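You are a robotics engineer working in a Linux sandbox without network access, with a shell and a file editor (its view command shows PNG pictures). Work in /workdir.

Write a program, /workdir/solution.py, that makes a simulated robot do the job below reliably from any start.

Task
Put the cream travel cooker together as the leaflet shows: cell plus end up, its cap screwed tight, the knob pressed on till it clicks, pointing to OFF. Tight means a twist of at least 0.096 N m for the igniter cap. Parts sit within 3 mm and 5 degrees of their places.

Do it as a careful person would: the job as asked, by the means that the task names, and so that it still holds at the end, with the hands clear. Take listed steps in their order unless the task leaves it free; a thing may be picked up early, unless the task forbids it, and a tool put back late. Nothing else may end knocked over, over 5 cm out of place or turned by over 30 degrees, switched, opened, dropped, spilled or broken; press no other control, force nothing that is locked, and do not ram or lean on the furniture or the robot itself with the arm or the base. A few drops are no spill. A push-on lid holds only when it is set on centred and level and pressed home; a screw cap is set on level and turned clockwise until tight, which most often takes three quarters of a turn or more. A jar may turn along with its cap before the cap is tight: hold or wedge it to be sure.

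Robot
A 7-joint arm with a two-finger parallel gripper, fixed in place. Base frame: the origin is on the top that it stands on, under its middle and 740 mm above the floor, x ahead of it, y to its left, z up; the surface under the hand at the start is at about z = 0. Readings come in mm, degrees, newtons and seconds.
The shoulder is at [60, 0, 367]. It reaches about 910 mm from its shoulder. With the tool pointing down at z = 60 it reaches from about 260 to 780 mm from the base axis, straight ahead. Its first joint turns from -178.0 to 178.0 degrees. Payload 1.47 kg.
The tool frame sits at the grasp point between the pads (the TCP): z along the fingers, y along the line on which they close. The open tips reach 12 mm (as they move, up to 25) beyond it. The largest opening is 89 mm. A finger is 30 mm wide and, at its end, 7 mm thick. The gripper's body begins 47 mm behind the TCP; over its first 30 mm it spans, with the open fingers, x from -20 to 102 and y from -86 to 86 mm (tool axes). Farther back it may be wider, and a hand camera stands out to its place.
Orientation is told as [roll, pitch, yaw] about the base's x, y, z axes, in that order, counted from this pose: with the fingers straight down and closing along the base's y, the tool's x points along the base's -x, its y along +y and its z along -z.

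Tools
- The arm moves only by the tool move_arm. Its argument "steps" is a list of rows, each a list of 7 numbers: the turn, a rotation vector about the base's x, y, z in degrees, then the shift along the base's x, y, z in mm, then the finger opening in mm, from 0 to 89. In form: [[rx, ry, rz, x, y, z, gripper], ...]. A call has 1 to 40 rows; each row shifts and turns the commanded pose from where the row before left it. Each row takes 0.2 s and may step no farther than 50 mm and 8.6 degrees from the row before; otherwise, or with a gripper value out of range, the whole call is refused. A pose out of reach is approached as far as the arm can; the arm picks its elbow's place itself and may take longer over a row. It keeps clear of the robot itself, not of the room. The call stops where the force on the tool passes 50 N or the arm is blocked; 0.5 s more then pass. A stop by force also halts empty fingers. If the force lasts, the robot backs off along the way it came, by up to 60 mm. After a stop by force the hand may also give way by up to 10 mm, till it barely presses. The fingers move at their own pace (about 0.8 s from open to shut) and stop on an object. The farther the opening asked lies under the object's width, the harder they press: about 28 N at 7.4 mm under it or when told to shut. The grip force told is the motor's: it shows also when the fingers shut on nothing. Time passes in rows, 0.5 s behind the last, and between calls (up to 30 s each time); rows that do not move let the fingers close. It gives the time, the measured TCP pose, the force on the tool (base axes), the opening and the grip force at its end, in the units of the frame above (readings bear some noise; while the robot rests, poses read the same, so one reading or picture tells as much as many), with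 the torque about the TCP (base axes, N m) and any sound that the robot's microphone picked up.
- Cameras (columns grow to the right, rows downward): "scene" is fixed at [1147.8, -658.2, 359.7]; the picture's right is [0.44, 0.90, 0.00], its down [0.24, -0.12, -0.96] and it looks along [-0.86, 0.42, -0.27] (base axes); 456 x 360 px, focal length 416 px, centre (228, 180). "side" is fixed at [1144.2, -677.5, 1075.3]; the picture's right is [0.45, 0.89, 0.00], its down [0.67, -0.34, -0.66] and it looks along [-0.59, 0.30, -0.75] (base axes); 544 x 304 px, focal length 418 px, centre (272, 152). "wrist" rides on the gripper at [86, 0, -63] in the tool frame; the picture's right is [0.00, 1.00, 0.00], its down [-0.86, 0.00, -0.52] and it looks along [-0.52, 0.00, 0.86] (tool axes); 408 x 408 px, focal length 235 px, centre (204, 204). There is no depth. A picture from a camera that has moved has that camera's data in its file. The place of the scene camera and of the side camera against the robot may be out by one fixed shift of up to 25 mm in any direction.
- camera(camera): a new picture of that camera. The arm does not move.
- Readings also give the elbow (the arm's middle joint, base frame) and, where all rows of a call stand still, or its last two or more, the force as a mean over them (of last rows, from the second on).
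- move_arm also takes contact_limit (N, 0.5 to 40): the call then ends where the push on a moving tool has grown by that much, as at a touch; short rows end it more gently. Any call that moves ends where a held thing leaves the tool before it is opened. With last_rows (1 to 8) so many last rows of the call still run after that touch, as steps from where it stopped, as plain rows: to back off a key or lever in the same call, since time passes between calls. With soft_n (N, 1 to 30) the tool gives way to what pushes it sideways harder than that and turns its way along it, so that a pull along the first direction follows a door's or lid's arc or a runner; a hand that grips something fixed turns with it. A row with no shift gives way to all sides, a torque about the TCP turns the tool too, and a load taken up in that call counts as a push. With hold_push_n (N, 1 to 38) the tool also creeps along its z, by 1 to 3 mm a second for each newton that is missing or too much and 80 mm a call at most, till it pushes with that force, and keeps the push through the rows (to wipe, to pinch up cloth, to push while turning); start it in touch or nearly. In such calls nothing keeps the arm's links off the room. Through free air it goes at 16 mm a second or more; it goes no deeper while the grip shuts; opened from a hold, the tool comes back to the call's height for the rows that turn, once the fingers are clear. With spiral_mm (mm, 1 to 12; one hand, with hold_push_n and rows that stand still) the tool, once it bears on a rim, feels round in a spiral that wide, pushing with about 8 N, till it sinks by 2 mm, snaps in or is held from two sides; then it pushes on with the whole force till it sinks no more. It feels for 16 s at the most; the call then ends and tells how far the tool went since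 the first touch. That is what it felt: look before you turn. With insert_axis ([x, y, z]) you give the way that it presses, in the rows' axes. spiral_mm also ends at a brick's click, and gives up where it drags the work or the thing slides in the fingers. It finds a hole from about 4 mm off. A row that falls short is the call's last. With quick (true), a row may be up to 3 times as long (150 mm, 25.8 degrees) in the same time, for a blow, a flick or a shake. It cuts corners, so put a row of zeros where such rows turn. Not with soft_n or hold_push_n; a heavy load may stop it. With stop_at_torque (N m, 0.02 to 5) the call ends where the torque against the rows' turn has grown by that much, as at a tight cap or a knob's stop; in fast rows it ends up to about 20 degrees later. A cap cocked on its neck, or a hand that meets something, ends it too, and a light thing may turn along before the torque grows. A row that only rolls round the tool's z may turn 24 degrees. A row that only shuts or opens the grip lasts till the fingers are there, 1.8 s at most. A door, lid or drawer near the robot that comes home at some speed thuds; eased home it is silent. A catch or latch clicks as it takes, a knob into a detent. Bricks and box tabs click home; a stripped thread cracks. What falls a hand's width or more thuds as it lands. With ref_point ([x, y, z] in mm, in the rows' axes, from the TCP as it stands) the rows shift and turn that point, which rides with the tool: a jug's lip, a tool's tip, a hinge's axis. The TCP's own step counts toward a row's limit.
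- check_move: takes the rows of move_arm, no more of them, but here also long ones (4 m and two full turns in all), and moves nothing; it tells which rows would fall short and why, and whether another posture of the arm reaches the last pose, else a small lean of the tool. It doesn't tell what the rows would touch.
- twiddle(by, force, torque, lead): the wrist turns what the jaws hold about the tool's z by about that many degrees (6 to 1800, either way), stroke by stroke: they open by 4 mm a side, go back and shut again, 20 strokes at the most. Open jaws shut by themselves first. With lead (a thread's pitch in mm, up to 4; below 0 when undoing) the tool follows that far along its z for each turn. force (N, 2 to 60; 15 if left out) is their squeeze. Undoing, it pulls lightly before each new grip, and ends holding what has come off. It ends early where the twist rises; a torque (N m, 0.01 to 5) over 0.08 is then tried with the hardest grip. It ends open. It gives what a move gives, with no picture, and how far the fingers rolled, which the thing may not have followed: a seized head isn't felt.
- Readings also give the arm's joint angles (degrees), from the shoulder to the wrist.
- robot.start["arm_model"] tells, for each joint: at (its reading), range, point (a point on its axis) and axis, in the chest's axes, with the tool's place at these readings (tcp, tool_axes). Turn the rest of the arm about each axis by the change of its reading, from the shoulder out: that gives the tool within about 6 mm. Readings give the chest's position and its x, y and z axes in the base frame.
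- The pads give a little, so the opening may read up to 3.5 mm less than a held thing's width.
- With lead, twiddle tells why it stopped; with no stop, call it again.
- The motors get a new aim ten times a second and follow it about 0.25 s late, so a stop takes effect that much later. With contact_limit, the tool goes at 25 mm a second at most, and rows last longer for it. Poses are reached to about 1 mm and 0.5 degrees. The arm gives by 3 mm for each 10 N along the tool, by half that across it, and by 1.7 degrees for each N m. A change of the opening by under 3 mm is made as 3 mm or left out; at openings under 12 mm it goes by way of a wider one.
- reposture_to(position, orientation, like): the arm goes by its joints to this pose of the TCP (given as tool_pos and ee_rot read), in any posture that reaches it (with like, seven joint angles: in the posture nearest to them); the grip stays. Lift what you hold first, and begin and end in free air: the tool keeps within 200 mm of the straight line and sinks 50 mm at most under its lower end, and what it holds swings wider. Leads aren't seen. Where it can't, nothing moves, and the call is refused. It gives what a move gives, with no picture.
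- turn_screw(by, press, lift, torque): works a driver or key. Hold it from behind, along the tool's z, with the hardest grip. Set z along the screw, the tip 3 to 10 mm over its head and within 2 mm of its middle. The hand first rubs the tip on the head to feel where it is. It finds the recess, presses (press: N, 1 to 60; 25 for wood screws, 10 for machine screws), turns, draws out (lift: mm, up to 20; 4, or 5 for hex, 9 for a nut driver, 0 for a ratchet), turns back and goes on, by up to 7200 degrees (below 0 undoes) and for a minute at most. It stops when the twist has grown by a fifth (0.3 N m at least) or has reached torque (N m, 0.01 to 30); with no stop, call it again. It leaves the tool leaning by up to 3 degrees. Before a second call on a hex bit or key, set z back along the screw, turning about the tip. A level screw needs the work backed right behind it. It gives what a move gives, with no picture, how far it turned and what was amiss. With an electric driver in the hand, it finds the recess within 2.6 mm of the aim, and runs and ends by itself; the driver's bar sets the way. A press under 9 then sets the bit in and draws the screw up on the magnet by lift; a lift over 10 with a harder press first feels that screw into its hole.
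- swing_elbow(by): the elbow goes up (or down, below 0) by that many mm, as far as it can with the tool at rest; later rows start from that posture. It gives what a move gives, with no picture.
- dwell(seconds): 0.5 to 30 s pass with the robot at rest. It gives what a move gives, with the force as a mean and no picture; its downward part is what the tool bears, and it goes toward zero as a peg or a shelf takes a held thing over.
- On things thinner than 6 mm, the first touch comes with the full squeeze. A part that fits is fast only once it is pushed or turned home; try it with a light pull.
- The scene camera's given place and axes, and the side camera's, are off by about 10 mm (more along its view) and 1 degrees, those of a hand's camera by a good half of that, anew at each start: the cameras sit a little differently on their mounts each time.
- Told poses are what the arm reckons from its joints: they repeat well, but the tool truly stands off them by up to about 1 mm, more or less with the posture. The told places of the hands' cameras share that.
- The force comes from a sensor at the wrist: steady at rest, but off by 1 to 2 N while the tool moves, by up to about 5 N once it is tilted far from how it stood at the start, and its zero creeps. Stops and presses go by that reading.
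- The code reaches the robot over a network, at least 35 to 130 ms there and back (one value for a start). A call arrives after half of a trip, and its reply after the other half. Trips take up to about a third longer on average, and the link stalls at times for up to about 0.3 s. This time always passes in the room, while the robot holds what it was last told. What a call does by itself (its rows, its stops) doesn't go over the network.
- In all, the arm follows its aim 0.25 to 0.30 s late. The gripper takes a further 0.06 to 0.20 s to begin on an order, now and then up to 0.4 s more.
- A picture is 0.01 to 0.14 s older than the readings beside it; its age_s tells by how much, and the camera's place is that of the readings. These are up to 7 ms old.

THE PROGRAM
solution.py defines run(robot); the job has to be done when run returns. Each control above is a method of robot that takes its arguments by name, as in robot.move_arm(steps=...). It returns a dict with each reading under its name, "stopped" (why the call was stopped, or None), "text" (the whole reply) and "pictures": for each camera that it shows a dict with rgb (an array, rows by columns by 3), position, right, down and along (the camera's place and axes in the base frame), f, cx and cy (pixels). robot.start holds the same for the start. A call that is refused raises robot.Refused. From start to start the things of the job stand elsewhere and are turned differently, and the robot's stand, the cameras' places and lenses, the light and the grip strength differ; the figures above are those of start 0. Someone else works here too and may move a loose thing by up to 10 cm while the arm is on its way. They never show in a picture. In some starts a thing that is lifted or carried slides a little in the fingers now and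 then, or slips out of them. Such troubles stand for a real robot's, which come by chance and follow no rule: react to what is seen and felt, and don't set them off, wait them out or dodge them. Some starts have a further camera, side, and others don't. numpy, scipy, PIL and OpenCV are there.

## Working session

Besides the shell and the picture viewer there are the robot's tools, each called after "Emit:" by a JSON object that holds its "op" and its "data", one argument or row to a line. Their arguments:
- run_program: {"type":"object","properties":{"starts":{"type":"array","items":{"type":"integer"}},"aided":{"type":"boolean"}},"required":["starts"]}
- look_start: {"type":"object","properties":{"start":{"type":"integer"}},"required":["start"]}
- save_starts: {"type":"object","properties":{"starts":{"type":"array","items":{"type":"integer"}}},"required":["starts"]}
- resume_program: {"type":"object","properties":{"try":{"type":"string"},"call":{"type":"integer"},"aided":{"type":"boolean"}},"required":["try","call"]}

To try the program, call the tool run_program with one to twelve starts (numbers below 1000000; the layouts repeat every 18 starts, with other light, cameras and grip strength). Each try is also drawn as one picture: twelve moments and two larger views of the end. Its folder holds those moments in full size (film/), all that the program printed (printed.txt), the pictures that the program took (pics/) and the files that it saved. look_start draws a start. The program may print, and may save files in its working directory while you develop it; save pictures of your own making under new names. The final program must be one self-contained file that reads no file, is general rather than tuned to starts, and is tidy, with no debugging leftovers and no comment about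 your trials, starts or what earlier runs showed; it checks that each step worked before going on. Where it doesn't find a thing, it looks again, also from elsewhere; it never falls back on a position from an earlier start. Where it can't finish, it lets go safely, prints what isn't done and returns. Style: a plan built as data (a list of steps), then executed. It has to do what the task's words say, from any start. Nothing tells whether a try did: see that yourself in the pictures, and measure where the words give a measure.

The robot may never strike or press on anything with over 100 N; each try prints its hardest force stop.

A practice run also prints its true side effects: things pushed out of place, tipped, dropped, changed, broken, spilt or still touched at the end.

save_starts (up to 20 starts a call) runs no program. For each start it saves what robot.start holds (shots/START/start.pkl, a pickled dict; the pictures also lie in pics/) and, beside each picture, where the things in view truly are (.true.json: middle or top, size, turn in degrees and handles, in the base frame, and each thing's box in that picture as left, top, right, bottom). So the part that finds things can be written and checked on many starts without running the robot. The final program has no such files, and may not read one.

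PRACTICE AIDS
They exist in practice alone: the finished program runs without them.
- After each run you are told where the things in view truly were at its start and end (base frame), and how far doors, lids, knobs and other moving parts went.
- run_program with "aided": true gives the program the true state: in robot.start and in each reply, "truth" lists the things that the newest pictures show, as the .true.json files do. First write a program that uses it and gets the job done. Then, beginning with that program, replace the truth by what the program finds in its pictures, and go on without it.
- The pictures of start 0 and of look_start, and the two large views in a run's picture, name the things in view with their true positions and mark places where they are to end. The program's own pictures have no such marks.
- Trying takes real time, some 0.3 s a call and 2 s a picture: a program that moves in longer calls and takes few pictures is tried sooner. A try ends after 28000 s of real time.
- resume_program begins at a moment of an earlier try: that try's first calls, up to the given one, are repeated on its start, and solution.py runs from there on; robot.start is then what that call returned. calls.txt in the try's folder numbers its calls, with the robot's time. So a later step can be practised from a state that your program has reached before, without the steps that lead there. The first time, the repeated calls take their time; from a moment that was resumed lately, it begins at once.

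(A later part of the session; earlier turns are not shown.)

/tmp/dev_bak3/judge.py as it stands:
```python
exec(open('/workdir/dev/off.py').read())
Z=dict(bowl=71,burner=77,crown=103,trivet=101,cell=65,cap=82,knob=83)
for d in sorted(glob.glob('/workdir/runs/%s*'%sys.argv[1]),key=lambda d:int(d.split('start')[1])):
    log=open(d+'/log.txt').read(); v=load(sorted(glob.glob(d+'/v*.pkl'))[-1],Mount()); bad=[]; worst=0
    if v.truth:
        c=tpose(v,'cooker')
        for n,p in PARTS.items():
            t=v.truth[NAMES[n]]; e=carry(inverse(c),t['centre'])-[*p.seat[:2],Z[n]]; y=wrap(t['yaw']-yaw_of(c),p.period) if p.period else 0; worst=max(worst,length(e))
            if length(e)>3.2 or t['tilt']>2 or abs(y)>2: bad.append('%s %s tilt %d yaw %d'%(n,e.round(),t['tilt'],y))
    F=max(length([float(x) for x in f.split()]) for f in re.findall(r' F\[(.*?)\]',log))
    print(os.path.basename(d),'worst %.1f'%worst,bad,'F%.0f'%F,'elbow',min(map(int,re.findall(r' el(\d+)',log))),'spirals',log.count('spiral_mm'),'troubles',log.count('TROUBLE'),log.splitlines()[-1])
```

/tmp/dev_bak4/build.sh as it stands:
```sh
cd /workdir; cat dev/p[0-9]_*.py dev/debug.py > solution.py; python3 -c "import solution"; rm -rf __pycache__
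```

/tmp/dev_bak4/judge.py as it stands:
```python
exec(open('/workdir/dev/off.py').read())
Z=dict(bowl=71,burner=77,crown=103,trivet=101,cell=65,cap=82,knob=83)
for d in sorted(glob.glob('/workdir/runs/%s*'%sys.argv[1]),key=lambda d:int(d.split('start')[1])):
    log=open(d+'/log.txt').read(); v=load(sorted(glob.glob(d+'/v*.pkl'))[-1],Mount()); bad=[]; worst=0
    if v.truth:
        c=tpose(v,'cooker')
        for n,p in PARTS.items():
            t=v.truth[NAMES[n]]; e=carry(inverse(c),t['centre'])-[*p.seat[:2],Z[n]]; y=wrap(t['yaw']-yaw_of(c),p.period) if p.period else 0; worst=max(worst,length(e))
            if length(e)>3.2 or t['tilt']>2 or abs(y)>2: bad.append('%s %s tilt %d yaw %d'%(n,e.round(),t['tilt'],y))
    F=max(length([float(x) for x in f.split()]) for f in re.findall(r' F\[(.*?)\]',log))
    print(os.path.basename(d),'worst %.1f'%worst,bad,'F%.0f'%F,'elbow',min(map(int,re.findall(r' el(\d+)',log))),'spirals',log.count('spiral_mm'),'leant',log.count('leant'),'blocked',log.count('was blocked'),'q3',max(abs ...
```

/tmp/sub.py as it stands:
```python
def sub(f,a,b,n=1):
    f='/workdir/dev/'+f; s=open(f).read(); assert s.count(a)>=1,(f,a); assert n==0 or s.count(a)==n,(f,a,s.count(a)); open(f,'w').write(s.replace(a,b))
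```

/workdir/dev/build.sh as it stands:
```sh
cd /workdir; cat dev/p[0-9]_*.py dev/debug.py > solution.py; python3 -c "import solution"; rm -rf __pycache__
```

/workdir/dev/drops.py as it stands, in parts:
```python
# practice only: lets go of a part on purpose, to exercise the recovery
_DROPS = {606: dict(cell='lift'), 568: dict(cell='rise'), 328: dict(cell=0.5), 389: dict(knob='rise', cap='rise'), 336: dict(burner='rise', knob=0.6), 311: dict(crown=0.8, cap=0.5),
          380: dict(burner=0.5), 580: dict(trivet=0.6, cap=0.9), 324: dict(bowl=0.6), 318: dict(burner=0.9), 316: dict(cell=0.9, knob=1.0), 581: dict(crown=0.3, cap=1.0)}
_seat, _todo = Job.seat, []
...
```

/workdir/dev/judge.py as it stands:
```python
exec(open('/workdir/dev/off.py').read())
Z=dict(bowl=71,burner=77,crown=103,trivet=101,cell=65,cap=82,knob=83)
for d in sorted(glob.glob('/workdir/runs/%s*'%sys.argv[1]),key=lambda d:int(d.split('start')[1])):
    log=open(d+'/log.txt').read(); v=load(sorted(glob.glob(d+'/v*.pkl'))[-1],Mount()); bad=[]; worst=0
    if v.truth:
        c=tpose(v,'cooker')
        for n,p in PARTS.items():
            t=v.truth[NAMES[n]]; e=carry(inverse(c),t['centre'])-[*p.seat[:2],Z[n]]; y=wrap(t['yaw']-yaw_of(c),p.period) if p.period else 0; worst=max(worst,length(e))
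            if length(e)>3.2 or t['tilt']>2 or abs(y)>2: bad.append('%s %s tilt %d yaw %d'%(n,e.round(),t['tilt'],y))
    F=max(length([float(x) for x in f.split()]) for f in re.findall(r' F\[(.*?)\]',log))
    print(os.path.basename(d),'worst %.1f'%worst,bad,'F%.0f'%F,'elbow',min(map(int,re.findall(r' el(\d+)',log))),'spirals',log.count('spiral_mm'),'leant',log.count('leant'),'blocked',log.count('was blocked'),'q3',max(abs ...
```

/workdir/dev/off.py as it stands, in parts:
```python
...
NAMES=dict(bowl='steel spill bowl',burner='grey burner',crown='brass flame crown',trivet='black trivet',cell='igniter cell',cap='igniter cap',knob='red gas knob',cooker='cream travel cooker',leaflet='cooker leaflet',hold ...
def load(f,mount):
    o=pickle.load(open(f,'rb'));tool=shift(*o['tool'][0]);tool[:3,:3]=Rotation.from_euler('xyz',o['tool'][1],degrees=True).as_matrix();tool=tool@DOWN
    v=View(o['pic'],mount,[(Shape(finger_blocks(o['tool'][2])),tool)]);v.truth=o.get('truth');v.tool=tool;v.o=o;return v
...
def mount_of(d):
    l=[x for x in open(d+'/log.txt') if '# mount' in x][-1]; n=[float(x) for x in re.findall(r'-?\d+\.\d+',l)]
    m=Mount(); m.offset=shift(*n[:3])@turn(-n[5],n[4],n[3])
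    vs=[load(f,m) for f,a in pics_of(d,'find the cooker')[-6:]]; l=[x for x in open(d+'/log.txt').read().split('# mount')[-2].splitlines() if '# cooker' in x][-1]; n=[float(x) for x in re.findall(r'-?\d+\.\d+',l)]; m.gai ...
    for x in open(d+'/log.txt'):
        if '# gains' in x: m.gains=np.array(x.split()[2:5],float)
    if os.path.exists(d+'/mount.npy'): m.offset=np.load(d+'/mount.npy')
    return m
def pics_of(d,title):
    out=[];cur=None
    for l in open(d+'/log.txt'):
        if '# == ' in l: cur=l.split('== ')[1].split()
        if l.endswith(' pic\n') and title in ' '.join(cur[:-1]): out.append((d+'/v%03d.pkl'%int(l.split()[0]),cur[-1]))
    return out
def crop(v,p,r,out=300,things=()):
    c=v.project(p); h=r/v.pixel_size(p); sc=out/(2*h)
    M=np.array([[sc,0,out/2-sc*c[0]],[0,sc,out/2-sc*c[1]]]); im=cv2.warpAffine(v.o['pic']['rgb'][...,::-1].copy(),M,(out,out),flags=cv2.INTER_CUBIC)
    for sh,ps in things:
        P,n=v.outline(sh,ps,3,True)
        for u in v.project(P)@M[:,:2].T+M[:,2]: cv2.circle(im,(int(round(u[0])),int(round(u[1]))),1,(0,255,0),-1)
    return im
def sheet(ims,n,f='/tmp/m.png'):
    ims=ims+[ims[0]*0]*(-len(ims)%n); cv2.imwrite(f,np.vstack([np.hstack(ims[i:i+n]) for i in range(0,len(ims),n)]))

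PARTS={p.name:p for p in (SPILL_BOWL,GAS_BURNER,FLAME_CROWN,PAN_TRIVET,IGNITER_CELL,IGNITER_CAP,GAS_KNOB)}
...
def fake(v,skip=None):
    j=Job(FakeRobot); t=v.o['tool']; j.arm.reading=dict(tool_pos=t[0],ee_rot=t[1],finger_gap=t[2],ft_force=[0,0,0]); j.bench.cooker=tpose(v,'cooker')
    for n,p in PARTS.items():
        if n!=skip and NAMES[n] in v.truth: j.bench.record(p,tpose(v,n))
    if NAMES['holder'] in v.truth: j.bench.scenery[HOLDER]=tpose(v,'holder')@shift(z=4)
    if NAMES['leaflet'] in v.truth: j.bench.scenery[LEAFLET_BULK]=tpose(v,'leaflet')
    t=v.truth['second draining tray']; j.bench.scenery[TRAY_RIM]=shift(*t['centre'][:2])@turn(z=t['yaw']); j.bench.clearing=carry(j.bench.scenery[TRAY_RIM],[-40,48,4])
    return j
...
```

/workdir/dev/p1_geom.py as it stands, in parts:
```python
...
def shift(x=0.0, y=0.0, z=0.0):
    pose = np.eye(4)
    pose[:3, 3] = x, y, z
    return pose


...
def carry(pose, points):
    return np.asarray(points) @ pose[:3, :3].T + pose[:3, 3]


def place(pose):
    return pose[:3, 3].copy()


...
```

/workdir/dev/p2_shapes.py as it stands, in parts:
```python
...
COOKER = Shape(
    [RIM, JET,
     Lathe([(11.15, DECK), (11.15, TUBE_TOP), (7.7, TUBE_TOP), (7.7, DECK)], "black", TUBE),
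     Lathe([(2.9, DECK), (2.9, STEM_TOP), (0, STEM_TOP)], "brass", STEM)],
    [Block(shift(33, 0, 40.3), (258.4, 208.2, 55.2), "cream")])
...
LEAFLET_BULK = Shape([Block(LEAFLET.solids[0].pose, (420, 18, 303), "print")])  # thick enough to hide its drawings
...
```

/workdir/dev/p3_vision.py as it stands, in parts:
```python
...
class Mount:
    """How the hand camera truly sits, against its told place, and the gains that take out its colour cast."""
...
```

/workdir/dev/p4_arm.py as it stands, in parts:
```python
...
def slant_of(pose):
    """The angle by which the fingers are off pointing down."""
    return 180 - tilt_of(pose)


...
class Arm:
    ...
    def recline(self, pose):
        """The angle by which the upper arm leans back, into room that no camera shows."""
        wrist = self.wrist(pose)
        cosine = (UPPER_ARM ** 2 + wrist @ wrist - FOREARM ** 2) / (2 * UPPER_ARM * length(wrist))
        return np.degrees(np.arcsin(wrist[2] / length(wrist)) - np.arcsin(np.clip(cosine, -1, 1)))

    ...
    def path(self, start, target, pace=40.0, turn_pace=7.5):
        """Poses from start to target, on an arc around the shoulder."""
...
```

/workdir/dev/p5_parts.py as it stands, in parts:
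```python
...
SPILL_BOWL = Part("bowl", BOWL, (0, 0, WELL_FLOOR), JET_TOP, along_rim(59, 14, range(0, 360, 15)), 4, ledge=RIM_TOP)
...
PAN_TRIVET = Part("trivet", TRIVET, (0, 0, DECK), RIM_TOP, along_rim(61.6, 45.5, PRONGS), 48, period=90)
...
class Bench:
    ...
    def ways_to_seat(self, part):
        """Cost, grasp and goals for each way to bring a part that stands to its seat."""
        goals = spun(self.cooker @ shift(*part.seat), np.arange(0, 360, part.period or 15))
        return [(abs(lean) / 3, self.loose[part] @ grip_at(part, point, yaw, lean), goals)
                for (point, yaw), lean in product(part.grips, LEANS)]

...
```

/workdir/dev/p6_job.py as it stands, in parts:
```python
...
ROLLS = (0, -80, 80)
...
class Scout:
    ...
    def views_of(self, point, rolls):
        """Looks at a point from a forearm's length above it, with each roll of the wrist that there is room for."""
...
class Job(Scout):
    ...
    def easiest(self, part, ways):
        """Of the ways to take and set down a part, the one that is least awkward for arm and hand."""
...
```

```bash
cd /workdir && ls -d runs/00[89]* | tr '\n' ' '; ls runs/008_start0 2>/dev/null | head -30 | tr '\n' ' '; cat > /tmp/t2.py <<'E'
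exec(open('/workdir/dev/off.py').read())
ds=sorted(glob.glob('/workdir/runs/00[89]_*'),key=lambda d:int(d.split('start')[1]))
for d in ds[int(sys.argv[1])::2]:
    tr={}
    for f in sorted(glob.glob(d+'/*.pkl'),key=os.path.getmtime):
        o=pickle.load(open(f,'rb'))
        if isinstance(o,dict) and o.get('truth'): tr.update(o['truth']); last=f
    v=load(last,Mount()); v.truth=tr; j=fake(v); out=[]
    j.travel=lambda t: out.append('v(z%.0f s%.0f r%.0f)'%(t[2,3],slant_of(t),j.arm.recline(t))); j.look=lambda: 0
    for pt in (place(j.bench.loose[SPILL_BOWL]),carry(j.bench.cooker,COOKER.middle),place(j.bench.loose[PAN_TRIVET])):
        n=len(list(j.views_of(pt,ROLLS))); del out[len(out)-n+1:]; out.append('n%d'%n)
    for n,p in PARTS.items():
        r=[]; note=lambda *a: r.append(a)
        try: g,goal=j.easiest(p,j.bench.ways_to_seat(p)); out.append('%s %.1f/%.0f'%(n,r[-1][2],r[-1][4]))
        except Trouble: out.append(n+' NONE')
        del j.bench.loose[p]; j.bench.seated[p]=shift(*p.seat)
    print(d.split('start')[1],LEAFLET_BULK in j.bench.scenery,*out,flush=True)
E
export OMP_NUM_THREADS=1 OPENBLAS_NUM_THREADS=1; (timeout 570 python3 /tmp/t2.py 0 & timeout 570 python3 /tmp/t2.py 1; wait)
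```

```text
runs/008_start0 runs/008_start1 runs/008_start2 runs/008_start3 runs/009_start12 runs/009_start14 runs/009_start16 runs/009_start33 runs/009_start5 runs/009_start6 runs/009_start8 runs/009_start9 cal0.pkl cal1.pkl cal2.pkl cal3.pkl cal4.pkl cal5.pkl calls.txt film film.png first.pkl mount.p over.pkl pics printed.txt solution.py tray.pkl trivet.pkl 0 True v(z239 s0 r-42) n3 v(z283 s0 r-10) n3 v(z239 s0 r-1) n3 bowl 0.0/0 burner 2.3/0 crown 6.3/15 trivet 0.0/0 cell 0.0/0 cap 3.8/8 knob 6.5/15
1 True v(z239 s0 r6) n3 v(z283 s0 r-34) n3 v(z239 s20 r-60) n3 bowl 0.0/0 burner 5.0/15 crown 0.2/0 trivet 10.2/22 cell 0.0/0 cap 0.9/0 knob 7.4/0
2 True v(z239 s0 r17) n3 v(z283 s0 r-18) n3 v(z239 s20 r-50) n3 bowl 0.1/0 burner 6.5/15 crown 5.4/0 trivet 5.4/8 cell 0.1/0 cap 0.0/0 knob 1.5/0
3 True v(z239 s0 r9) n3 v(z283 s0 r-40) n3 v(z239 s20 r-59) n3 bowl 0.0/0 burner 5.1/15 crown 4.6/0 trivet 9.6/22 cell 0.0/0 cap 0.0/0 knob 2.3/0
5 True v(z239 s0 r15) n3 v(z283 s0 r-33) n3 v(z239 s20 r-60) n3 bowl 0.1/0 burner 7.0/15 crown 5.9/0 trivet 10.1/22 cell 0.0/0 cap 6.9/15 knob 0.0/0
6 True v(z228 s10 r9) n3 v(z283 s0 r-4) n3 v(z242 s10 r-44) n3 bowl 1.8/0 burner 5.0/15 crown 0.8/0 trivet 0.1/0 cell 0.0/0 cap 6.4/0 knob 7.5/8
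8 True v(z239 s0 r10) n3 v(z283 s0 r-32) n3 v(z239 s20 r-53) n3 bowl 0.0/0 burner 5.7/15 crown 5.0/0 trivet 6.5/8 cell 0.0/0 cap 0.0/0 knob 1.0/0
9 True v(z239 s0 r19) n3 v(z283 s0 r-24) n3 v(z239 s20 r-54) n3 bowl 0.2/0 burner 8.0/22 crown 3.5/0 trivet 7.0/8 cell 0.0/0 cap 0.0/0 knob 8.1/8
12 True v(z239 s0 r18) n3 v(z283 s0 r-20) n3 v(z239 s20 r-51) n3 bowl 0.1/0 burner 5.5/15 crown 4.4/0 trivet 5.8/8 cell 0.0/0 cap 0.0/0 knob 0.0/0
14 True v(z239 s0 r-42) n3 v(z283 s0 r-19) n3 v(z239 s0 r0) n3 bowl 0.0/0 burner 0.0/0 crown 6.5/15 trivet 0.2/0 cell 0.0/0 cap 0.2/0 knob 5.9/15
16 True v(z239 s0 r9) n3 v(z283 s0 r-37) n3 v(z228 s30 r-50) n3 bowl 0.0/0 burner 5.2/15 crown 5.4/0 trivet 11.3/22 cell 0.0/0 cap 0.0/0 knob 0.0/0
33 True v(z228 s10 r9) n3 v(z283 s0 r-13) n3 v(z242 s10 r-41) n3 bowl 1.6/0 burner 5.7/15 crown 5.3/0 trivet 0.1/0 cell 0.0/0 cap 0.0/0 knob 3.1/0
```

```bash
cd /workdir && python3 - <<'E'
exec(open('/tmp/sub.py').read())
sub('drops.py',"568: dict(cell='rise')","568: dict(bowl=0.3, trivet=0.9)")
sub('drops.py',"580: dict(trivet=0.6, cap=0.9)","580: dict(crown=0.6, trivet=0.3)")
sub('drops.py',"324: dict(bowl=0.6)","324: dict(bowl=0.85, crown=1.0)")
sub('drops.py',"318: dict(burner=0.9)","318: dict(burner=0.7, trivet='rise')")
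sub('debug.py',"> 2400","> 4500")
E
sh dev/build.sh && cat dev/drops.py >> solution.py
```

```text
(no output)
```

Emit:
{"op": "run_program", "data": {
  "starts": [24,36,37,38,40,41,43,46,50,51,52,53],
  "aided": true
}}

```text
start 24: the program ran to its end; ended at 749 s after 369 calls; force stops 0; side effects: none; picture: runs/021_start24/film.png
truly, at the start (base frame, mm): cream travel cooker middle [311.0, -275.0, 42.0], turned 88.0 degrees; steel spill bowl middle [266.0, -26.0, 21.0], turned 86.0 degrees; grey burner middle [253.0, 91.0, 27.0], turned 86.0 degrees; brass flame crown middle [334.0, 96.0, 14.0], turned -103.0 degrees; black trivet middle [322.0, -605.0, 35.0], turned 102.0 degrees; igniter cell middle [386.0, -72.0, 33.0], turned 86.0 degrees; igniter cap middle [412.0, 10.0, 16.0], turned 15.0 degrees; red gas knob middle [424.0, 95.0, 15.0], turned 157.0 degrees; cooker leaflet middle [28.0, -394.0, 133.0], turned 86.0 degrees; cell holder middle [386.0, -72.0, 15.0], turned 86.0 degrees
truly, at the end (base frame, mm): cream travel cooker middle [311.0, -275.0, 42.0], turned 88.0 degrees; steel spill bowl middle [321.0, -309.0, 71.0], turned -54.0 degrees; grey burner middle [321.0, -309.0, 77.0], turned 8.0 degrees; brass flame crown middle [321.0, -309.0, 103.0], turned -146.0 degrees; black trivet middle [322.0, -308.0, 101.0], turned 90.0 degrees; igniter cell middle [272.0, -178.0, 65.0], turned 65.0 degrees; igniter cap middle [271.0, -177.0, 82.0], turned 32.0 degrees; red gas knob middle [384.0, -182.0, 83.0], turned 87.0 degrees; cell holder middle [386.0, -72.0, 15.0], turned 86.0 degrees; cooker leaflet middle [28.0, -394.0, 133.0], turned 86.0 degrees; first draining tray middle [323.0, -604.0, 6.0],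 turned 90.0 degrees; second draining tray middle [317.0, 11.0, 6.0], turned 86.0 degrees
set the flame crown on top: PRACTICE DROP
screw the cap on tight: the cap has moved
screw the cap on tight: PRACTICE DROP
The cooker is put together.

start 36: the program ran to its end; ended at 380 s after 200 calls; force stops 0; side effects: none; picture: runs/021_start36/film.png
truly, at the start (base frame, mm): cream travel cooker middle [316.0, -312.0, 42.0], turned -7.0 degrees; steel spill bowl middle [561.0, -279.0, 21.0], turned 1.0 degrees; grey burner middle [697.0, -256.0, 27.0], turned -130.0 degrees; brass flame crown middle [674.0, -341.0, 14.0], turned 1.0 degrees; black trivet middle [8.0, -337.0, 35.0], turned 27.0 degrees; igniter cell middle [524.0, -402.0, 33.0], turned 1.0 degrees; igniter cap middle [606.0, -416.0, 16.0], turned 91.0 degrees; red gas knob middle [667.0, -409.0, 15.0], turned 51.0 degrees; cooker leaflet middle [493.0, 10.0, 133.0], turned 14.0 degrees; second draining tray middle [602.0, -326.0, 6.0], turned 1.0 degrees; cell holder middle [524.0, -402.0, 15.0], turned 1.0 degrees
truly, at the end (base frame, mm): cream travel cooker middle [316.0, -312.0, 42.0], turned -7.0 degrees; steel spill bowl middle [281.0, -319.0, 71.0], turned -39.0 degrees; grey burner middle [282.0, -319.0, 77.0], turned -166.0 degrees; brass flame crown middle [282.0, -320.0, 103.0], turned -22.0 degrees; black trivet middle [283.0, -320.0, 101.0], turned 82.0 degrees; igniter cell middle [498.0, -300.0, 15.0], turned -93.0 degrees; igniter cap middle [607.0, -416.0, 16.0], turned 91.0 degrees; red gas knob middle [667.0, -409.0, 15.0], turned 51.0 degrees
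put the cell in, plus end up: PRACTICE DROP
put the cell in, plus end up: the hand cannot get at the cell
put the cell in, plus end up: the hand cannot get at the cell
put the cell in, plus end up: the hand cannot get at the cell
put the cell in, plus end up: the hand cannot get at the cell
put the cell in, plus end up: the hand cannot get at the cell
put the cell in, plus end up: the hand cannot get at the cell
Not done: put the cell in, plus end up; screw the cap on tight; press the knob on, pointing to OFF; take the hand away

start 37: the program ran to its end; ended at 1367 s after 598 calls; force stops 0; side effects: none; picture: runs/021_start37/film.png
truly, at the start (base frame, mm): cream travel cooker middle [581.0, -112.0, 42.0], turned 35.0 degrees; steel spill bowl middle [366.0, 17.0, 21.0], turned 145.0 degrees; grey burner middle [259.0, 66.0, 27.0], turned 145.0 degrees; brass flame crown middle [311.0, 133.0, 14.0], turned 145.0 degrees; black trivet middle [801.0, -305.0, 35.0], turned 157.0 degrees; igniter cell middle [468.0, 96.0, 33.0], turned 145.0 degrees; igniter cap middle [414.0, 134.0, 16.0], turned 145.0 degrees; red gas knob middle [379.0, 180.0, 15.0], turned -40.0 degrees; cell holder middle [468.0, 96.0, 15.0], turned 145.0 degrees; second draining tray middle [361.0, 80.0, 6.0], turned 145.0 degrees
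truly, at the end (base frame, mm): cream travel cooker middle [581.0, -112.0, 42.0], turned 35.0 degrees; steel spill bowl middle [561.0, -139.0, 71.0], turned 119.0 degrees; grey burner middle [561.0, -140.0, 77.0], turned 105.0 degrees; brass flame crown middle [561.0, -141.0, 103.0], turned 40.0 degrees; black trivet middle [561.0, -140.0, 101.0], turned 125.0 degrees; igniter cell middle [635.0, -21.0, 65.0], turned 132.0 degrees; igniter cap middle [634.0, -21.0, 82.0], turned 68.0 degrees; red gas knob middle [699.0, -113.0, 83.0], turned 35.0 degrees; first draining tray middle [800.0, -304.0, 6.0], turned 145.0 degrees; cell holder middle [475.0, 91.0, 15.0], turned 145.0 degrees; cooker leaflet middle [350.0, -339.0, 133.0], turned 127.0 degrees; second draining tray middle [369.0, 74.0, 6.0], turned 145.0 degrees
set the flame crown on top: PRACTICE DROP
set the flame crown on top: the crown is not where it was
screw the cap on tight: PRACTICE DROP
screw the cap on tight: the fingers met something on their way in
screw the cap on tight: the fingers did not close on the cap
screw the cap on tight: the fingers met something on their way in
The cooker is put together.

start 38: the program ran to its end; ended at 769 s after 383 calls; force stops 0; side effects: none; picture: runs/021_start38/film.png
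truly, at the start (base frame, mm): cream travel cooker middle [380.0, -388.0, 42.0], turned -170.0 degrees; steel spill bowl middle [274.0, -142.0, 21.0], turned 93.0 degrees; grey burner middle [246.0, -28.0, 27.0], turned 93.0 degrees; brass flame crown middle [331.0, -26.0, 14.0], turned 93.0 degrees; black trivet middle [354.0, -701.0, 35.0], turned 106.0 degrees; igniter cell middle [399.0, -173.0, 33.0], turned 93.0 degrees; igniter cap middle [395.0, -107.0, 16.0], turned 93.0 degrees; red gas knob middle [399.0, -30.0, 15.0], turned 143.0 degrees; cell holder middle [399.0, -173.0, 15.0], turned 93.0 degrees; second draining tray middle [320.0, -99.0, 6.0], turned 93.0 degrees
truly, at the end (base frame, mm): cream travel cooker middle [380.0, -388.0, 42.0], turned -170.0 degrees; steel spill bowl middle [411.0, -371.0, 71.0], turned 106.0 degrees; grey burner middle [411.0, -371.0, 77.0], turned 18.0 degrees; brass flame crown middle [411.0, -372.0, 103.0], turned 54.0 degrees; black trivet middle [411.0, -372.0, 101.0], turned -171.0 degrees; igniter cell middle [293.0, -449.0, 65.0], turned 78.0 degrees; igniter cap middle [293.0, -449.0, 82.0], turned 45.0 degrees; red gas knob middle [273.0, -337.0, 83.0], turned -171.0 degrees; cell holder middle [427.0, -182.0, 15.0], turned 75.0 degrees; first draining tray middle [354.0, -701.0, 6.0], turned 94.0 degrees; cooker leaflet middle [46.0, -485.0, 133.0], turned 90.0 degrees; second draining tray middle [320.0, -99.0, 6.0], turned 93.0 degrees
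set the burner on the jet: PRACTICE DROP
set the flame crown on top: stopped in row 5: the held thing left the tool; the commanded pose is now the measured one
The cooker is put together.

start 40: the program ran to its end; ended at 649 s after 340 calls; force stops 0; side effects: none; picture: runs/021_start40/film.png
truly, at the start (base frame, mm): cream travel cooker middle [568.0, -104.0, 42.0], turned 141.0 degrees; steel spill bowl middle [355.0, 24.0, 21.0], turned 138.0 degrees; grey burner middle [243.0, 103.0, 27.0], turned 158.0 degrees; brass flame crown middle [314.0, 146.0, 14.0], turned 138.0 degrees; black trivet middle [806.0, -319.0, 35.0], turned 130.0 degrees; igniter cell middle [465.0, 89.0, 33.0], turned 138.0 degrees; igniter cap middle [446.0, 149.0, 16.0], turned -85.0 degrees; red gas knob middle [386.0, 121.0, 15.0], turned 51.0 degrees; cell holder middle [465.0, 89.0, 15.0], turned 138.0 degrees; second draining tray middle [357.0, 86.0, 6.0], turned 138.0 degrees; cooker leaflet middle [364.0, -341.0, 133.0], turned 131.0 degrees
truly, at the end (base frame, mm): cream travel cooker middle [568.0, -104.0, 42.0], turned 141.0 degrees; steel spill bowl middle [601.0, -118.0, 71.0], turned 121.0 degrees; grey burner middle [601.0, -117.0, 77.0], turned 119.0 degrees; brass flame crown middle [602.0, -117.0, 103.0], turned 146.0 degrees; black trivet middle [601.0, -118.0, 101.0], turned 140.0 degrees; igniter cell middle [467.0, -77.0, 65.0], turned 103.0 degrees; igniter cap middle [466.0, -77.0, 82.0], turned -139.0 degrees; red gas knob middle [538.0, 10.0, 83.0], turned 141.0 degrees; cell holder middle [468.0, 92.0, 15.0], turned 138.0 degrees; cooker leaflet middle [364.0, -341.0, 133.0], turned 131.0 degrees; first draining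 tray middle [807.0, -319.0, 6.0], turned 118.0 degrees; second draining tray middle [357.0, 86.0, 6.0], turned 138.0 degrees
set the spill bowl into the well: PRACTICE DROP
set the trivet on the deck: stopped in row 4: the held thing left the tool; the commanded pose is now the measured one
set the trivet on the deck: PRACTICE DROP
The cooker is put together.

start 41: the program ran to its end; ended at 658 s after 338 calls; force stops 0; side effects: none; picture: runs/021_start41/film.png
truly, at the start (base frame, mm): cream travel cooker middle [580.0, -105.0, 42.0], turned 130.0 degrees; steel spill bowl middle [326.0, 3.0, 21.0], turned 134.0 degrees; grey burner middle [230.0, 70.0, 27.0], turned 134.0 degrees; brass flame crown middle [293.0, 127.0, 14.0], turned 134.0 degrees; black trivet middle [775.0, -363.0, 35.0], turned 158.0 degrees; igniter cell middle [440.0, 62.0, 33.0], turned 134.0 degrees; igniter cap middle [406.0, 130.0, 16.0], turned -61.0 degrees; red gas knob middle [346.0, 170.0, 15.0], turned -176.0 degrees; cell holder middle [440.0, 62.0, 15.0], turned 134.0 degrees; second draining tray middle [332.0, 65.0, 6.0], turned 134.0 degrees
truly, at the end (base frame, mm): cream travel cooker middle [580.0, -105.0, 42.0], turned 130.0 degrees; steel spill bowl middle [610.0, -123.0, 71.0], turned 144.0 degrees; grey burner middle [610.0, -123.0, 77.0], turned 100.0 degrees; brass flame crown middle [611.0, -123.0, 103.0], turned 120.0 degrees; black trivet middle [611.0, -124.0, 101.0], turned 130.0 degrees; igniter cell middle [485.0, -61.0, 65.0], turned 122.0 degrees; igniter cap middle [485.0, -60.0, 82.0], turned -112.0 degrees; red gas knob middle [572.0, 12.0, 83.0], turned 129.0 degrees; cell holder middle [440.0, 62.0, 15.0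], turned 134.0 degrees; cooker leaflet middle [329.0, -280.0, 133.0], turned 134.0 degrees; first draining tray middle [773.0, -363.0, 6.0], turned 146.0 degrees; second draining tray middle [332.0, 65.0, 6.0], turned 134.0 degrees
set the flame crown on top: PRACTICE DROP
set the trivet on the deck: PRACTICE DROP
The cooker is put together.

start 43: the program ran to its end; ended at 515 s after 247 calls; force stops 0; side effects: none; picture: runs/021_start43/film.png
truly, at the start (base frame, mm): cream travel cooker middle [328.0, -419.0, 42.0], turned 91.0 degrees; steel spill bowl middle [279.0, -180.0, 21.0], turned 94.0 degrees; grey burner middle [249.0, -67.0, 27.0], turned 94.0 degrees; brass flame crown middle [334.0, -64.0, 14.0], turned 94.0 degrees; black trivet middle [298.0, -728.0, 35.0], turned 118.0 degrees; igniter cell middle [404.0, -209.0, 33.0], turned 94.0 degrees; igniter cap middle [406.0, -136.0, 16.0], turned -7.0 degrees; red gas knob middle [405.0, -43.0, 15.0], turned -124.0 degrees; cooker leaflet middle [1.0, -546.0, 133.0], turned 82.0 degrees
truly, at the end (base frame, mm): cream travel cooker middle [328.0, -419.0, 42.0], turned 91.0 degrees; steel spill bowl middle [340.0, -451.0, 71.0], turned 66.0 degrees; grey burner middle [340.0, -452.0, 77.0], turned 50.0 degrees; brass flame crown middle [340.0, -453.0, 103.0], turned 110.0 degrees; black trivet middle [339.0, -451.0, 101.0], turned 91.0 degrees; igniter cell middle [359.0, -277.0, 25.0], turned 107.0 degrees; igniter cap middle [406.0, -136.0, 16.0], turned -7.0 degrees; red gas knob middle [405.0, -43.0, 15.0], turned -124.0 degrees; cell holder middle [404.0, -209.0, 15.0], turned 94.0 degrees; second draining tray middle [324.0, -137.0, 6.0], turned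 94.0 degrees
put the cell in, plus end up: PRACTICE DROP
put the cell in, plus end up: the fingers met something on their way in
put the cell in, plus end up: the fingers met something on their way in
put the cell in, plus end up: the fingers met something on their way in
put the cell in, plus end up: the fingers met something on their way in
put the cell in, plus end up: the fingers met something on their way in
put the cell in, plus end up: the fingers met something on their way in
Not done: put the cell in, plus end up; screw the cap on tight; press the knob on, pointing to OFF; take the hand away

start 46: the program ran to its end; ended at 638 s after 353 calls; force stops 0; side effects: none; picture: runs/021_start46/film.png
truly, at the start (base frame, mm): cream travel cooker middle [324.0, -397.0, 42.0], turned 94.0 degrees; steel spill bowl middle [273.0, -155.0, 21.0], turned 91.0 degrees; grey burner middle [225.0, -38.0, 27.0], turned 91.0 degrees; brass flame crown middle [334.0, -42.0, 14.0], turned 91.0 degrees; black trivet middle [301.0, -699.0, 35.0], turned 108.0 degrees; igniter cell middle [397.0, -190.0, 33.0], turned 91.0 degrees; igniter cap middle [418.0, -111.0, 16.0], turned -138.0 degrees; red gas knob middle [416.0, -41.0, 15.0], turned 96.0 degrees; cooker leaflet middle [3.0, -350.0, 133.0], turned 76.0 degrees; cell holder middle [397.0, -190.0, 15.0], turned 91.0 degrees
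truly, at the end (base frame, mm): cream travel cooker middle [324.0, -396.0, 42.0], turned 94.0 degrees; steel spill bowl middle [336.0, -429.0, 71.0], turned 60.0 degrees; grey burner middle [337.0, -429.0, 77.0], turned 54.0 degrees; brass flame crown middle [337.0, -429.0, 103.0], turned 142.0 degrees; black trivet middle [337.0, -429.0, 101.0], turned -176.0 degrees; igniter cell middle [274.0, -303.0, 65.0], turned 54.0 degrees; igniter cap middle [274.0, -303.0, 82.0], turned 165.0 degrees; red gas knob middle [386.0, -296.0, 83.0], turned 94.0 degrees; cell holder middle [397.0, -190.0, 15.0], turned 91.0 degrees; first draining tray middle [301.0, -698.0, 6.0], turned 96.0 degrees; cooker leaflet middle [3.0, -350.0, 133.0], turned 76.0 degrees; second draining tray middle [320.0, -114.0, 6.0], turned 91.0 degrees
set the spill bowl into the well: PRACTICE DROP
set the flame crown on top: PRACTICE DROP
The cooker is put together.

start 50: the program ran to its end; ended at 658 s after 338 calls; force stops 0; side effects: none; picture: runs/021_start50/film.png
truly, at the start (base frame, mm): cream travel cooker middle [318.0, -372.0, 42.0], turned 7.0 degrees; steel spill bowl middle [565.0, -263.0, 21.0], turned 4.0 degrees; grey burner middle [678.0, -234.0, 27.0], turned 4.0 degrees; brass flame crown middle [680.0, -319.0, 14.0], turned 4.0 degrees; black trivet middle [3.0, -332.0, 35.0], turned 3.0 degrees; igniter cell middle [534.0, -388.0, 33.0], turned 4.0 degrees; igniter cap middle [600.0, -384.0, 16.0], turned 4.0 degrees; red gas knob middle [677.0, -387.0, 15.0], turned 54.0 degrees; cooker leaflet middle [434.0, -48.0, 133.0], turned -1.0 degrees; second draining tray middle [607.0, -308.0, 6.0], turned 4.0 degrees; cell holder middle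 [534.0, -388.0, 15.0], turned 4.0 degrees
truly, at the end (base frame, mm): cream travel cooker middle [317.0, -372.0, 42.0], turned 7.0 degrees; steel spill bowl middle [285.0, -387.0, 71.0], turned -34.0 degrees; grey burner middle [286.0, -387.0, 77.0], turned -38.0 degrees; brass flame crown middle [286.0, -387.0, 103.0], turned -20.0 degrees; black trivet middle [287.0, -388.0, 101.0], turned 95.0 degrees; igniter cell middle [408.0, -316.0, 65.0], turned 23.0 degrees; igniter cap middle [407.0, -317.0, 82.0], turned 35.0 degrees; red gas knob middle [421.0, -429.0, 83.0], turned 7.0 degrees; cell holder middle [534.0, -388.0, 15.0], turned 4.0 degrees; second draining tray middle [608.0, -308.0, 6.0], turned 4.0 degrees; cooker leaflet middle [434.0, -48.0, 133.0], turned -1.0 degrees; first draining tray middle [5.0, -334.0, 6.0], turned -9.0 degrees
set the burner on the jet: PRACTICE DROP
set the trivet on the deck: PRACTICE DROP
The cooker is put together.

start 51: the program ran to its end; ended at 699 s after 358 calls; force stops 0; side effects: none; picture: runs/021_start51/film.png
truly, at the start (base frame, mm): cream travel cooker middle [389.0, -287.0, 42.0], turned -83.0 degrees; steel spill bowl middle [267.0, -33.0, 21.0], turned 91.0 degrees; grey burner middle [231.0, 97.0, 27.0], turned -1.0 degrees; brass flame crown middle [328.0, 80.0, 14.0], turned 91.0 degrees; black trivet middle [302.0, -599.0, 35.0], turned 102.0 degrees; igniter cell middle [391.0, -68.0, 33.0], turned 91.0 degrees; igniter cap middle [379.0, 7.0, 16.0], turned -115.0 degrees; red gas knob middle [396.0, 75.0, 15.0], turned 141.0 degrees; cell holder middle [391.0, -68.0, 15.0], turned 91.0 degrees; second draining tray middle [315.0, 8.0, 6.0], turned 91.0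 degrees
truly, at the end (base frame, mm): cream travel cooker middle [389.0, -287.0, 42.0], turned -83.0 degrees; steel spill bowl middle [375.0, -255.0, 71.0], turned 144.0 degrees; grey burner middle [375.0, -256.0, 77.0], turned -74.0 degrees; brass flame crown middle [375.0, -256.0, 103.0], turned 110.0 degrees; black trivet middle [375.0, -255.0, 101.0], turned 98.0 degrees; igniter cell middle [444.0, -377.0, 65.0], turned 56.0 degrees; igniter cap middle [444.0, -377.0, 82.0], turned -155.0 degrees; red gas knob middle [332.0, -391.0, 83.0], turned -83.0 degrees; cell holder middle [391.0, -68.0, 15.0], turned 91.0 degrees; first draining tray middle [302.0, -599.0, 6.0], turned 90.0 degrees; second draining tray middle [315.0, 8.0, 6.0], turned 91.0 degrees; cooker leaflet middle [3.0, -363.0, 133.0], turned 88.0 degrees
screw the cap on tight: PRACTICE DROP
press the knob on, pointing to OFF: the knob has moved
press the knob on, pointing to OFF: PRACTICE DROP
The cooker is put together.

start 52: the program ran to its end; ended at 630 s after 316 calls; force stops 0; side effects: none; picture: runs/021_start52/film.png
truly, at the start (base frame, mm): cream travel cooker middle [606.0, -89.0, 42.0], turned 137.0 degrees; steel spill bowl middle [354.0, 13.0, 21.0], turned 136.0 degrees; grey burner middle [256.0, 76.0, 27.0], turned 136.0 degrees; brass flame crown middle [317.0, 136.0, 14.0], turned 136.0 degrees; black trivet middle [820.0, -291.0, 35.0], turned 153.0 degrees; igniter cell middle [467.0, 75.0, 33.0], turned 136.0 degrees; igniter cap middle [399.0, 108.0, 16.0], turned 103.0 degrees; red gas knob middle [369.0, 180.0, 15.0], turned -174.0 degrees; cooker leaflet middle [467.0, -411.0, 133.0], turned 121.0 degrees; cell holder middle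 [467.0, 75.0, 15.0], turned 136.0 degrees; second draining tray middle [359.0, 75.0, 6.0], turned 136.0 degrees
truly, at the end (base frame, mm): cream travel cooker middle [606.0, -88.0, 42.0], turned 137.0 degrees; steel spill bowl middle [638.0, -102.0, 71.0], turned 125.0 degrees; grey burner middle [639.0, -103.0, 77.0], turned 64.0 degrees; brass flame crown middle [639.0, -103.0, 103.0], turned 139.0 degrees; black trivet middle [639.0, -103.0, 101.0], turned 137.0 degrees; igniter cell middle [506.0, -55.0, 65.0], turned 143.0 degrees; igniter cap middle [506.0, -56.0, 82.0], turned 75.0 degrees; red gas knob middle [582.0, 27.0, 83.0], turned 138.0 degrees; cell holder middle [468.0, 74.0, 15.0], turned 136.0 degrees; first draining tray middle [820.0, -291.0, 6.0], turned 141.0 degrees; cooker leaflet middle [467.0, -411.0, 133.0], turned 121.0 degrees; second draining tray middle [359.0, 75.0, 6.0], turned 136.0 degrees
put the cell in, plus end up: PRACTICE DROP
The cooker is put together.

start 53: the program ran to its end; ended at 661 s after 306 calls; force stops 0; side effects: none; picture: runs/021_start53/film.png
truly, at the start (base frame, mm): cream travel cooker middle [336.0, -280.0, 42.0], turned 87.0 degrees; steel spill bowl middle [272.0, -32.0, 21.0], turned 85.0 degrees; grey burner middle [260.0, 84.0, 27.0], turned 85.0 degrees; brass flame crown middle [344.0, 75.0, 14.0], turned 85.0 degrees; black trivet middle [365.0, -585.0, 35.0], turned 121.0 degrees; igniter cell middle [392.0, -80.0, 33.0], turned 85.0 degrees; igniter cap middle [397.0, -14.0, 16.0], turned 85.0 degrees; red gas knob middle [411.0, 62.0, 15.0], turned 135.0 degrees; cell holder middle [392.0, -80.0, 15.0], turned 85.0 degrees; second draining tray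 middle [323.0, 4.0, 6.0], turned 85.0 degrees
truly, at the end (base frame, mm): cream travel cooker middle [336.0, -280.0, 42.0], turned 87.0 degrees; steel spill bowl middle [346.0, -313.0, 71.0], turned 142.0 degrees; grey burner middle [346.0, -314.0, 77.0], turned 26.0 degrees; brass flame crown middle [347.0, -314.0, 103.0], turned -34.0 degrees; black trivet middle [346.0, -315.0, 101.0], turned 177.0 degrees; igniter cell middle [296.0, -183.0, 65.0], turned 61.0 degrees; igniter cap middle [297.0, -182.0, 82.0], turned 38.0 degrees; red gas knob middle [430.0, 4.0, 21.0], turned 84.0 degrees
set the burner on the jet: PRACTICE DROP
press the knob on, pointing to OFF: PRACTICE DROP
press the knob on, pointing to OFF: the hand cannot get at the knob
press the knob on, pointing to OFF: the hand cannot get at the knob
press the knob on, pointing to OFF: the hand cannot get at the knob
press the knob on, pointing to OFF: the hand cannot get at the knob
press the knob on, pointing to OFF: the hand cannot get at the knob
press the knob on, pointing to OFF: the hand cannot get at the knob
Not done: press the knob on, pointing to OFF; take the hand away
```

```bash
cd /workdir; python3 dev/judge.py 021; for s in 36 43 53; do echo "=== $s"; n=$(grep -n "PRACTICE DROP" runs/021_start$s/log.txt | tail -1 | cut -d: -f1); sed -n "$n,\$p" runs/021_start$s/log.txt | grep -v "3x\[\|seated\|swing_e\|# ==" | cut -c1-200 | grep "#\|pic\|!!" | tr '\n' '~' | sed 's/pic~/pic /g' | tr '~' '\n' | head -16; done; cat > /tmp/a6.py <<'E'
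exec(open('/workdir/dev/off.py').read())
ims=[]
for d,n in (('021_start36','cell'),('021_start43','cell'),('021_start53','knob')):
    d='/workdir/runs/'+d; m=mount_of(d)
    for f in [f for f,a in pics_of(d,n) if a=='locate'][-3:]:
        v=load(f,m); ims.append(crop(v,np.array(v.truth[NAMES[n]]['centre']),80,350))
sheet(ims,3)
E
python3 /tmp/a6.py
```

```text
021_start24 worst 1.7 [] F31 elbow 515 spirals 1 leant 0 blocked 0 q3 33 troubles 3 real 1710 s, cpu 240 s
021_start36 worst 273.3 ['cell [ 83. -10. -50.] tilt 101 yaw 0', 'cap [ 206. -112.  -66.] tilt 0 yaw 0', 'knob [264.  15. -68.] tilt 0 yaw 58'] F3 elbow 434 spirals 0 leant 0 blocked 0 q3 40 troubles 7 real 923 s, cpu 151 s
021_start37 worst 1.3 [] F19 elbow 366 spirals 1 leant 0 blocked 0 q3 130 troubles 6 real 2552 s, cpu 730 s
021_start38 worst 1.0 [] F33 elbow 442 spirals 1 leant 0 blocked 0 q3 45 troubles 2 real 1891 s, cpu 315 s
021_start40 worst 1.8 [] F27 elbow 399 spirals 1 leant 0 blocked 0 q3 36 troubles 3 real 1601 s, cpu 244 s
021_start41 worst 1.6 [] F30 elbow 431 spirals 1 leant 0 blocked 0 q3 31 troubles 2 real 1585 s, cpu 222 s
021_start43 worst 287.1 ['cell [ 45. -77. -40.] tilt 0 yaw 0', 'cap [ 186. -127.  -66.] tilt 0 yaw 0', 'knob [279. -15. -68.] tilt 0 yaw 145'] F3 elbow 433 spirals 0 leant 0 blocked 0 q3 27 troubles 7 real 1516 s, cpu 269 s
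021_start46 worst 1.5 [] F27 elbow 437 spirals 1 leant 0 blocked 0 q3 49 troubles 2 real 1182 s, cpu 141 s
021_start50 worst 1.8 [] F24 elbow 445 spirals 2 leant 0 blocked 0 q3 36 troubles 2 real 1755 s, cpu 266 s
021_start51 worst 1.1 [] F34 elbow 523 spirals 1 leant 0 blocked 0 q3 39 troubles 3 real 1492 s, cpu 193 s
021_start52 worst 1.5 [] F22 elbow 404 spirals 1 leant 0 blocked 0 q3 31 troubles 1 real 1716 s, cpu 274 s
021_start53 worst 202.5 ['knob [193. -10. -62.] tilt 97 yaw -3'] F3 elbow 521 spirals 1 leant 0 blocked 0 q3 36 troubles 8 real 1453 s, cpu 224 s
=== 36
   # TROUBLE PRACTICE DROP
180 pic 183 pic 186 pic    # cell [474.5 -295.0 20.0] yaw 173.9 zax [77.5 -6.0] 0.44 tilt 100.93 0.44 0.46 0.41   ERR [1.0 2.4 0.2] yaw -93.1 true tilt 101
   # TROUBLE the hand cannot get at the cell
   # TROUBLE the hand cannot get at the cell
   # TROUBLE the hand cannot get at the cell
   # TROUBLE the hand cannot get at the cell
   # TROUBLE the hand cannot get at the cell
   # TROUBLE the hand cannot get at the cell
=== 43
   # TROUBLE PRACTICE DROP
170 pic 173 pic 176 pic    # cell [320.0 -302.7 111.8] yaw -163.2 zax [-56.2 -14.5] 0.08 tilt 60.26 0.12 0.01 0.11   ERR [-59.8 -31.9 99.2] yaw 89.8 true tilt 0
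179 pic 182 pic 185 pic    # cell [358.3 -279.9 0.6] yaw 79.8 zax [0.4 2.1] 0.45 tilt 2.15 0.27 0.55 0.54   ERR [-0.6 -2.0 0.6] yaw -27.2 true tilt 0
   # grasp [358.6 -277.9 56.5] yaw -50.2 zax [-0.4 -2.1] 20.02 -8.41 2.15 0.00 0.00
188 pic    # cell [358.3 -280.1 0.6] yaw 79.8 zax [0.4 2.1] 0.50   ERR [-0.6 -2.1 0.6] yaw -27.2 true tilt 0
   # grasp [358.6 -278.0 56.5] yaw -50.2 zax [-0.4 -2.1] 20.02 -8.40 2.15 0.00 0.00
191 pic    # cell [358.5 -280.2 0.6] yaw 79.7 zax [0.4 2.1] 0.40   ERR [-0.4 -2.3 0.6] yaw -27.3 true tilt 0
   # cell [358.5 -280.2 0.6] yaw 79.7 zax [0.4 2.1] 0.40   ERR [-0.4 -2.3 0.6] yaw -27.3 true tilt 0
193 t401 19x[0 -0 -2 -50] g32 {'contact_limit': 5} -> [359.1 -277.0 94.0] [1.7 1.5 129.7] F[0.2 -0.4 0.1] T[0.05 0.01 -0.01] gap 31.6/0 q [4 143 16 17] el633 !! stopped in row 7: TOUCH
   # TROUBLE the fingers met something on their way in
   # grasp [358.9 -278.1 56.5] yaw -10.2 zax [-0.4 -2.1] 20.14 31.60 2.15 0.00 0.00
198 pic    # cell [358.4 -280.2 0.6] yaw 79.7 zax [0.4 2.1] 0.57   ERR [-0.5 -2.3 0.6] yaw -27.3 true tilt 0
   # grasp [358.7 -278.2 56.5] yaw -10.2 zax [-0.4 -2.1] 20.14 31.61 2.15 0.00 0.00
201 pic    # cell [358.5 -279.8 0.6] yaw 79.3 zax [0.4 2.1] 0.57   ERR [-0.3 -1.9 0.6] yaw -27.7 true tilt 0
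203 t420 19x[0 -0 -1 -50] g32 {'contact_limit': 5} -> [359.1 -277.7 93.9] [2.2 -0.1 169.5] F[0.0 -0.6 -0.1] T[0.06 0.01 -0.03] gap 32.5/0 q [6 142 -23 17] el632 !! stopped in row 7: TOUCH
   # TROUBLE the fingers met something on their way in
=== 53
   # TROUBLE PRACTICE DROP
275 pic 278 pic 281 pic    # knob [440.4 5.7 22.1] yaw 9.5 zax [-77.6 -9.4] 0.47 tilt 98.10 0.49 0.30 0.55   ERR [-0.3 -0.1 -0.5] yaw -74.5 true tilt 97
284 pic 289 pic 292 pic    # knob [439.9 5.9 21.3] yaw 9.9 zax [-77.9 -9.8] 0.53 tilt 97.03 0.61 0.45 0.51   ERR [-0.9 0.0 -1.1] yaw -74.1 true tilt 97
   # TROUBLE the hand cannot get at the knob
   # TROUBLE the hand cannot get at the knob
   # TROUBLE the hand cannot get at the knob
   # TROUBLE the hand cannot get at the knob
   # TROUBLE the hand cannot get at the knob
   # TROUBLE the hand cannot get at the knob
```

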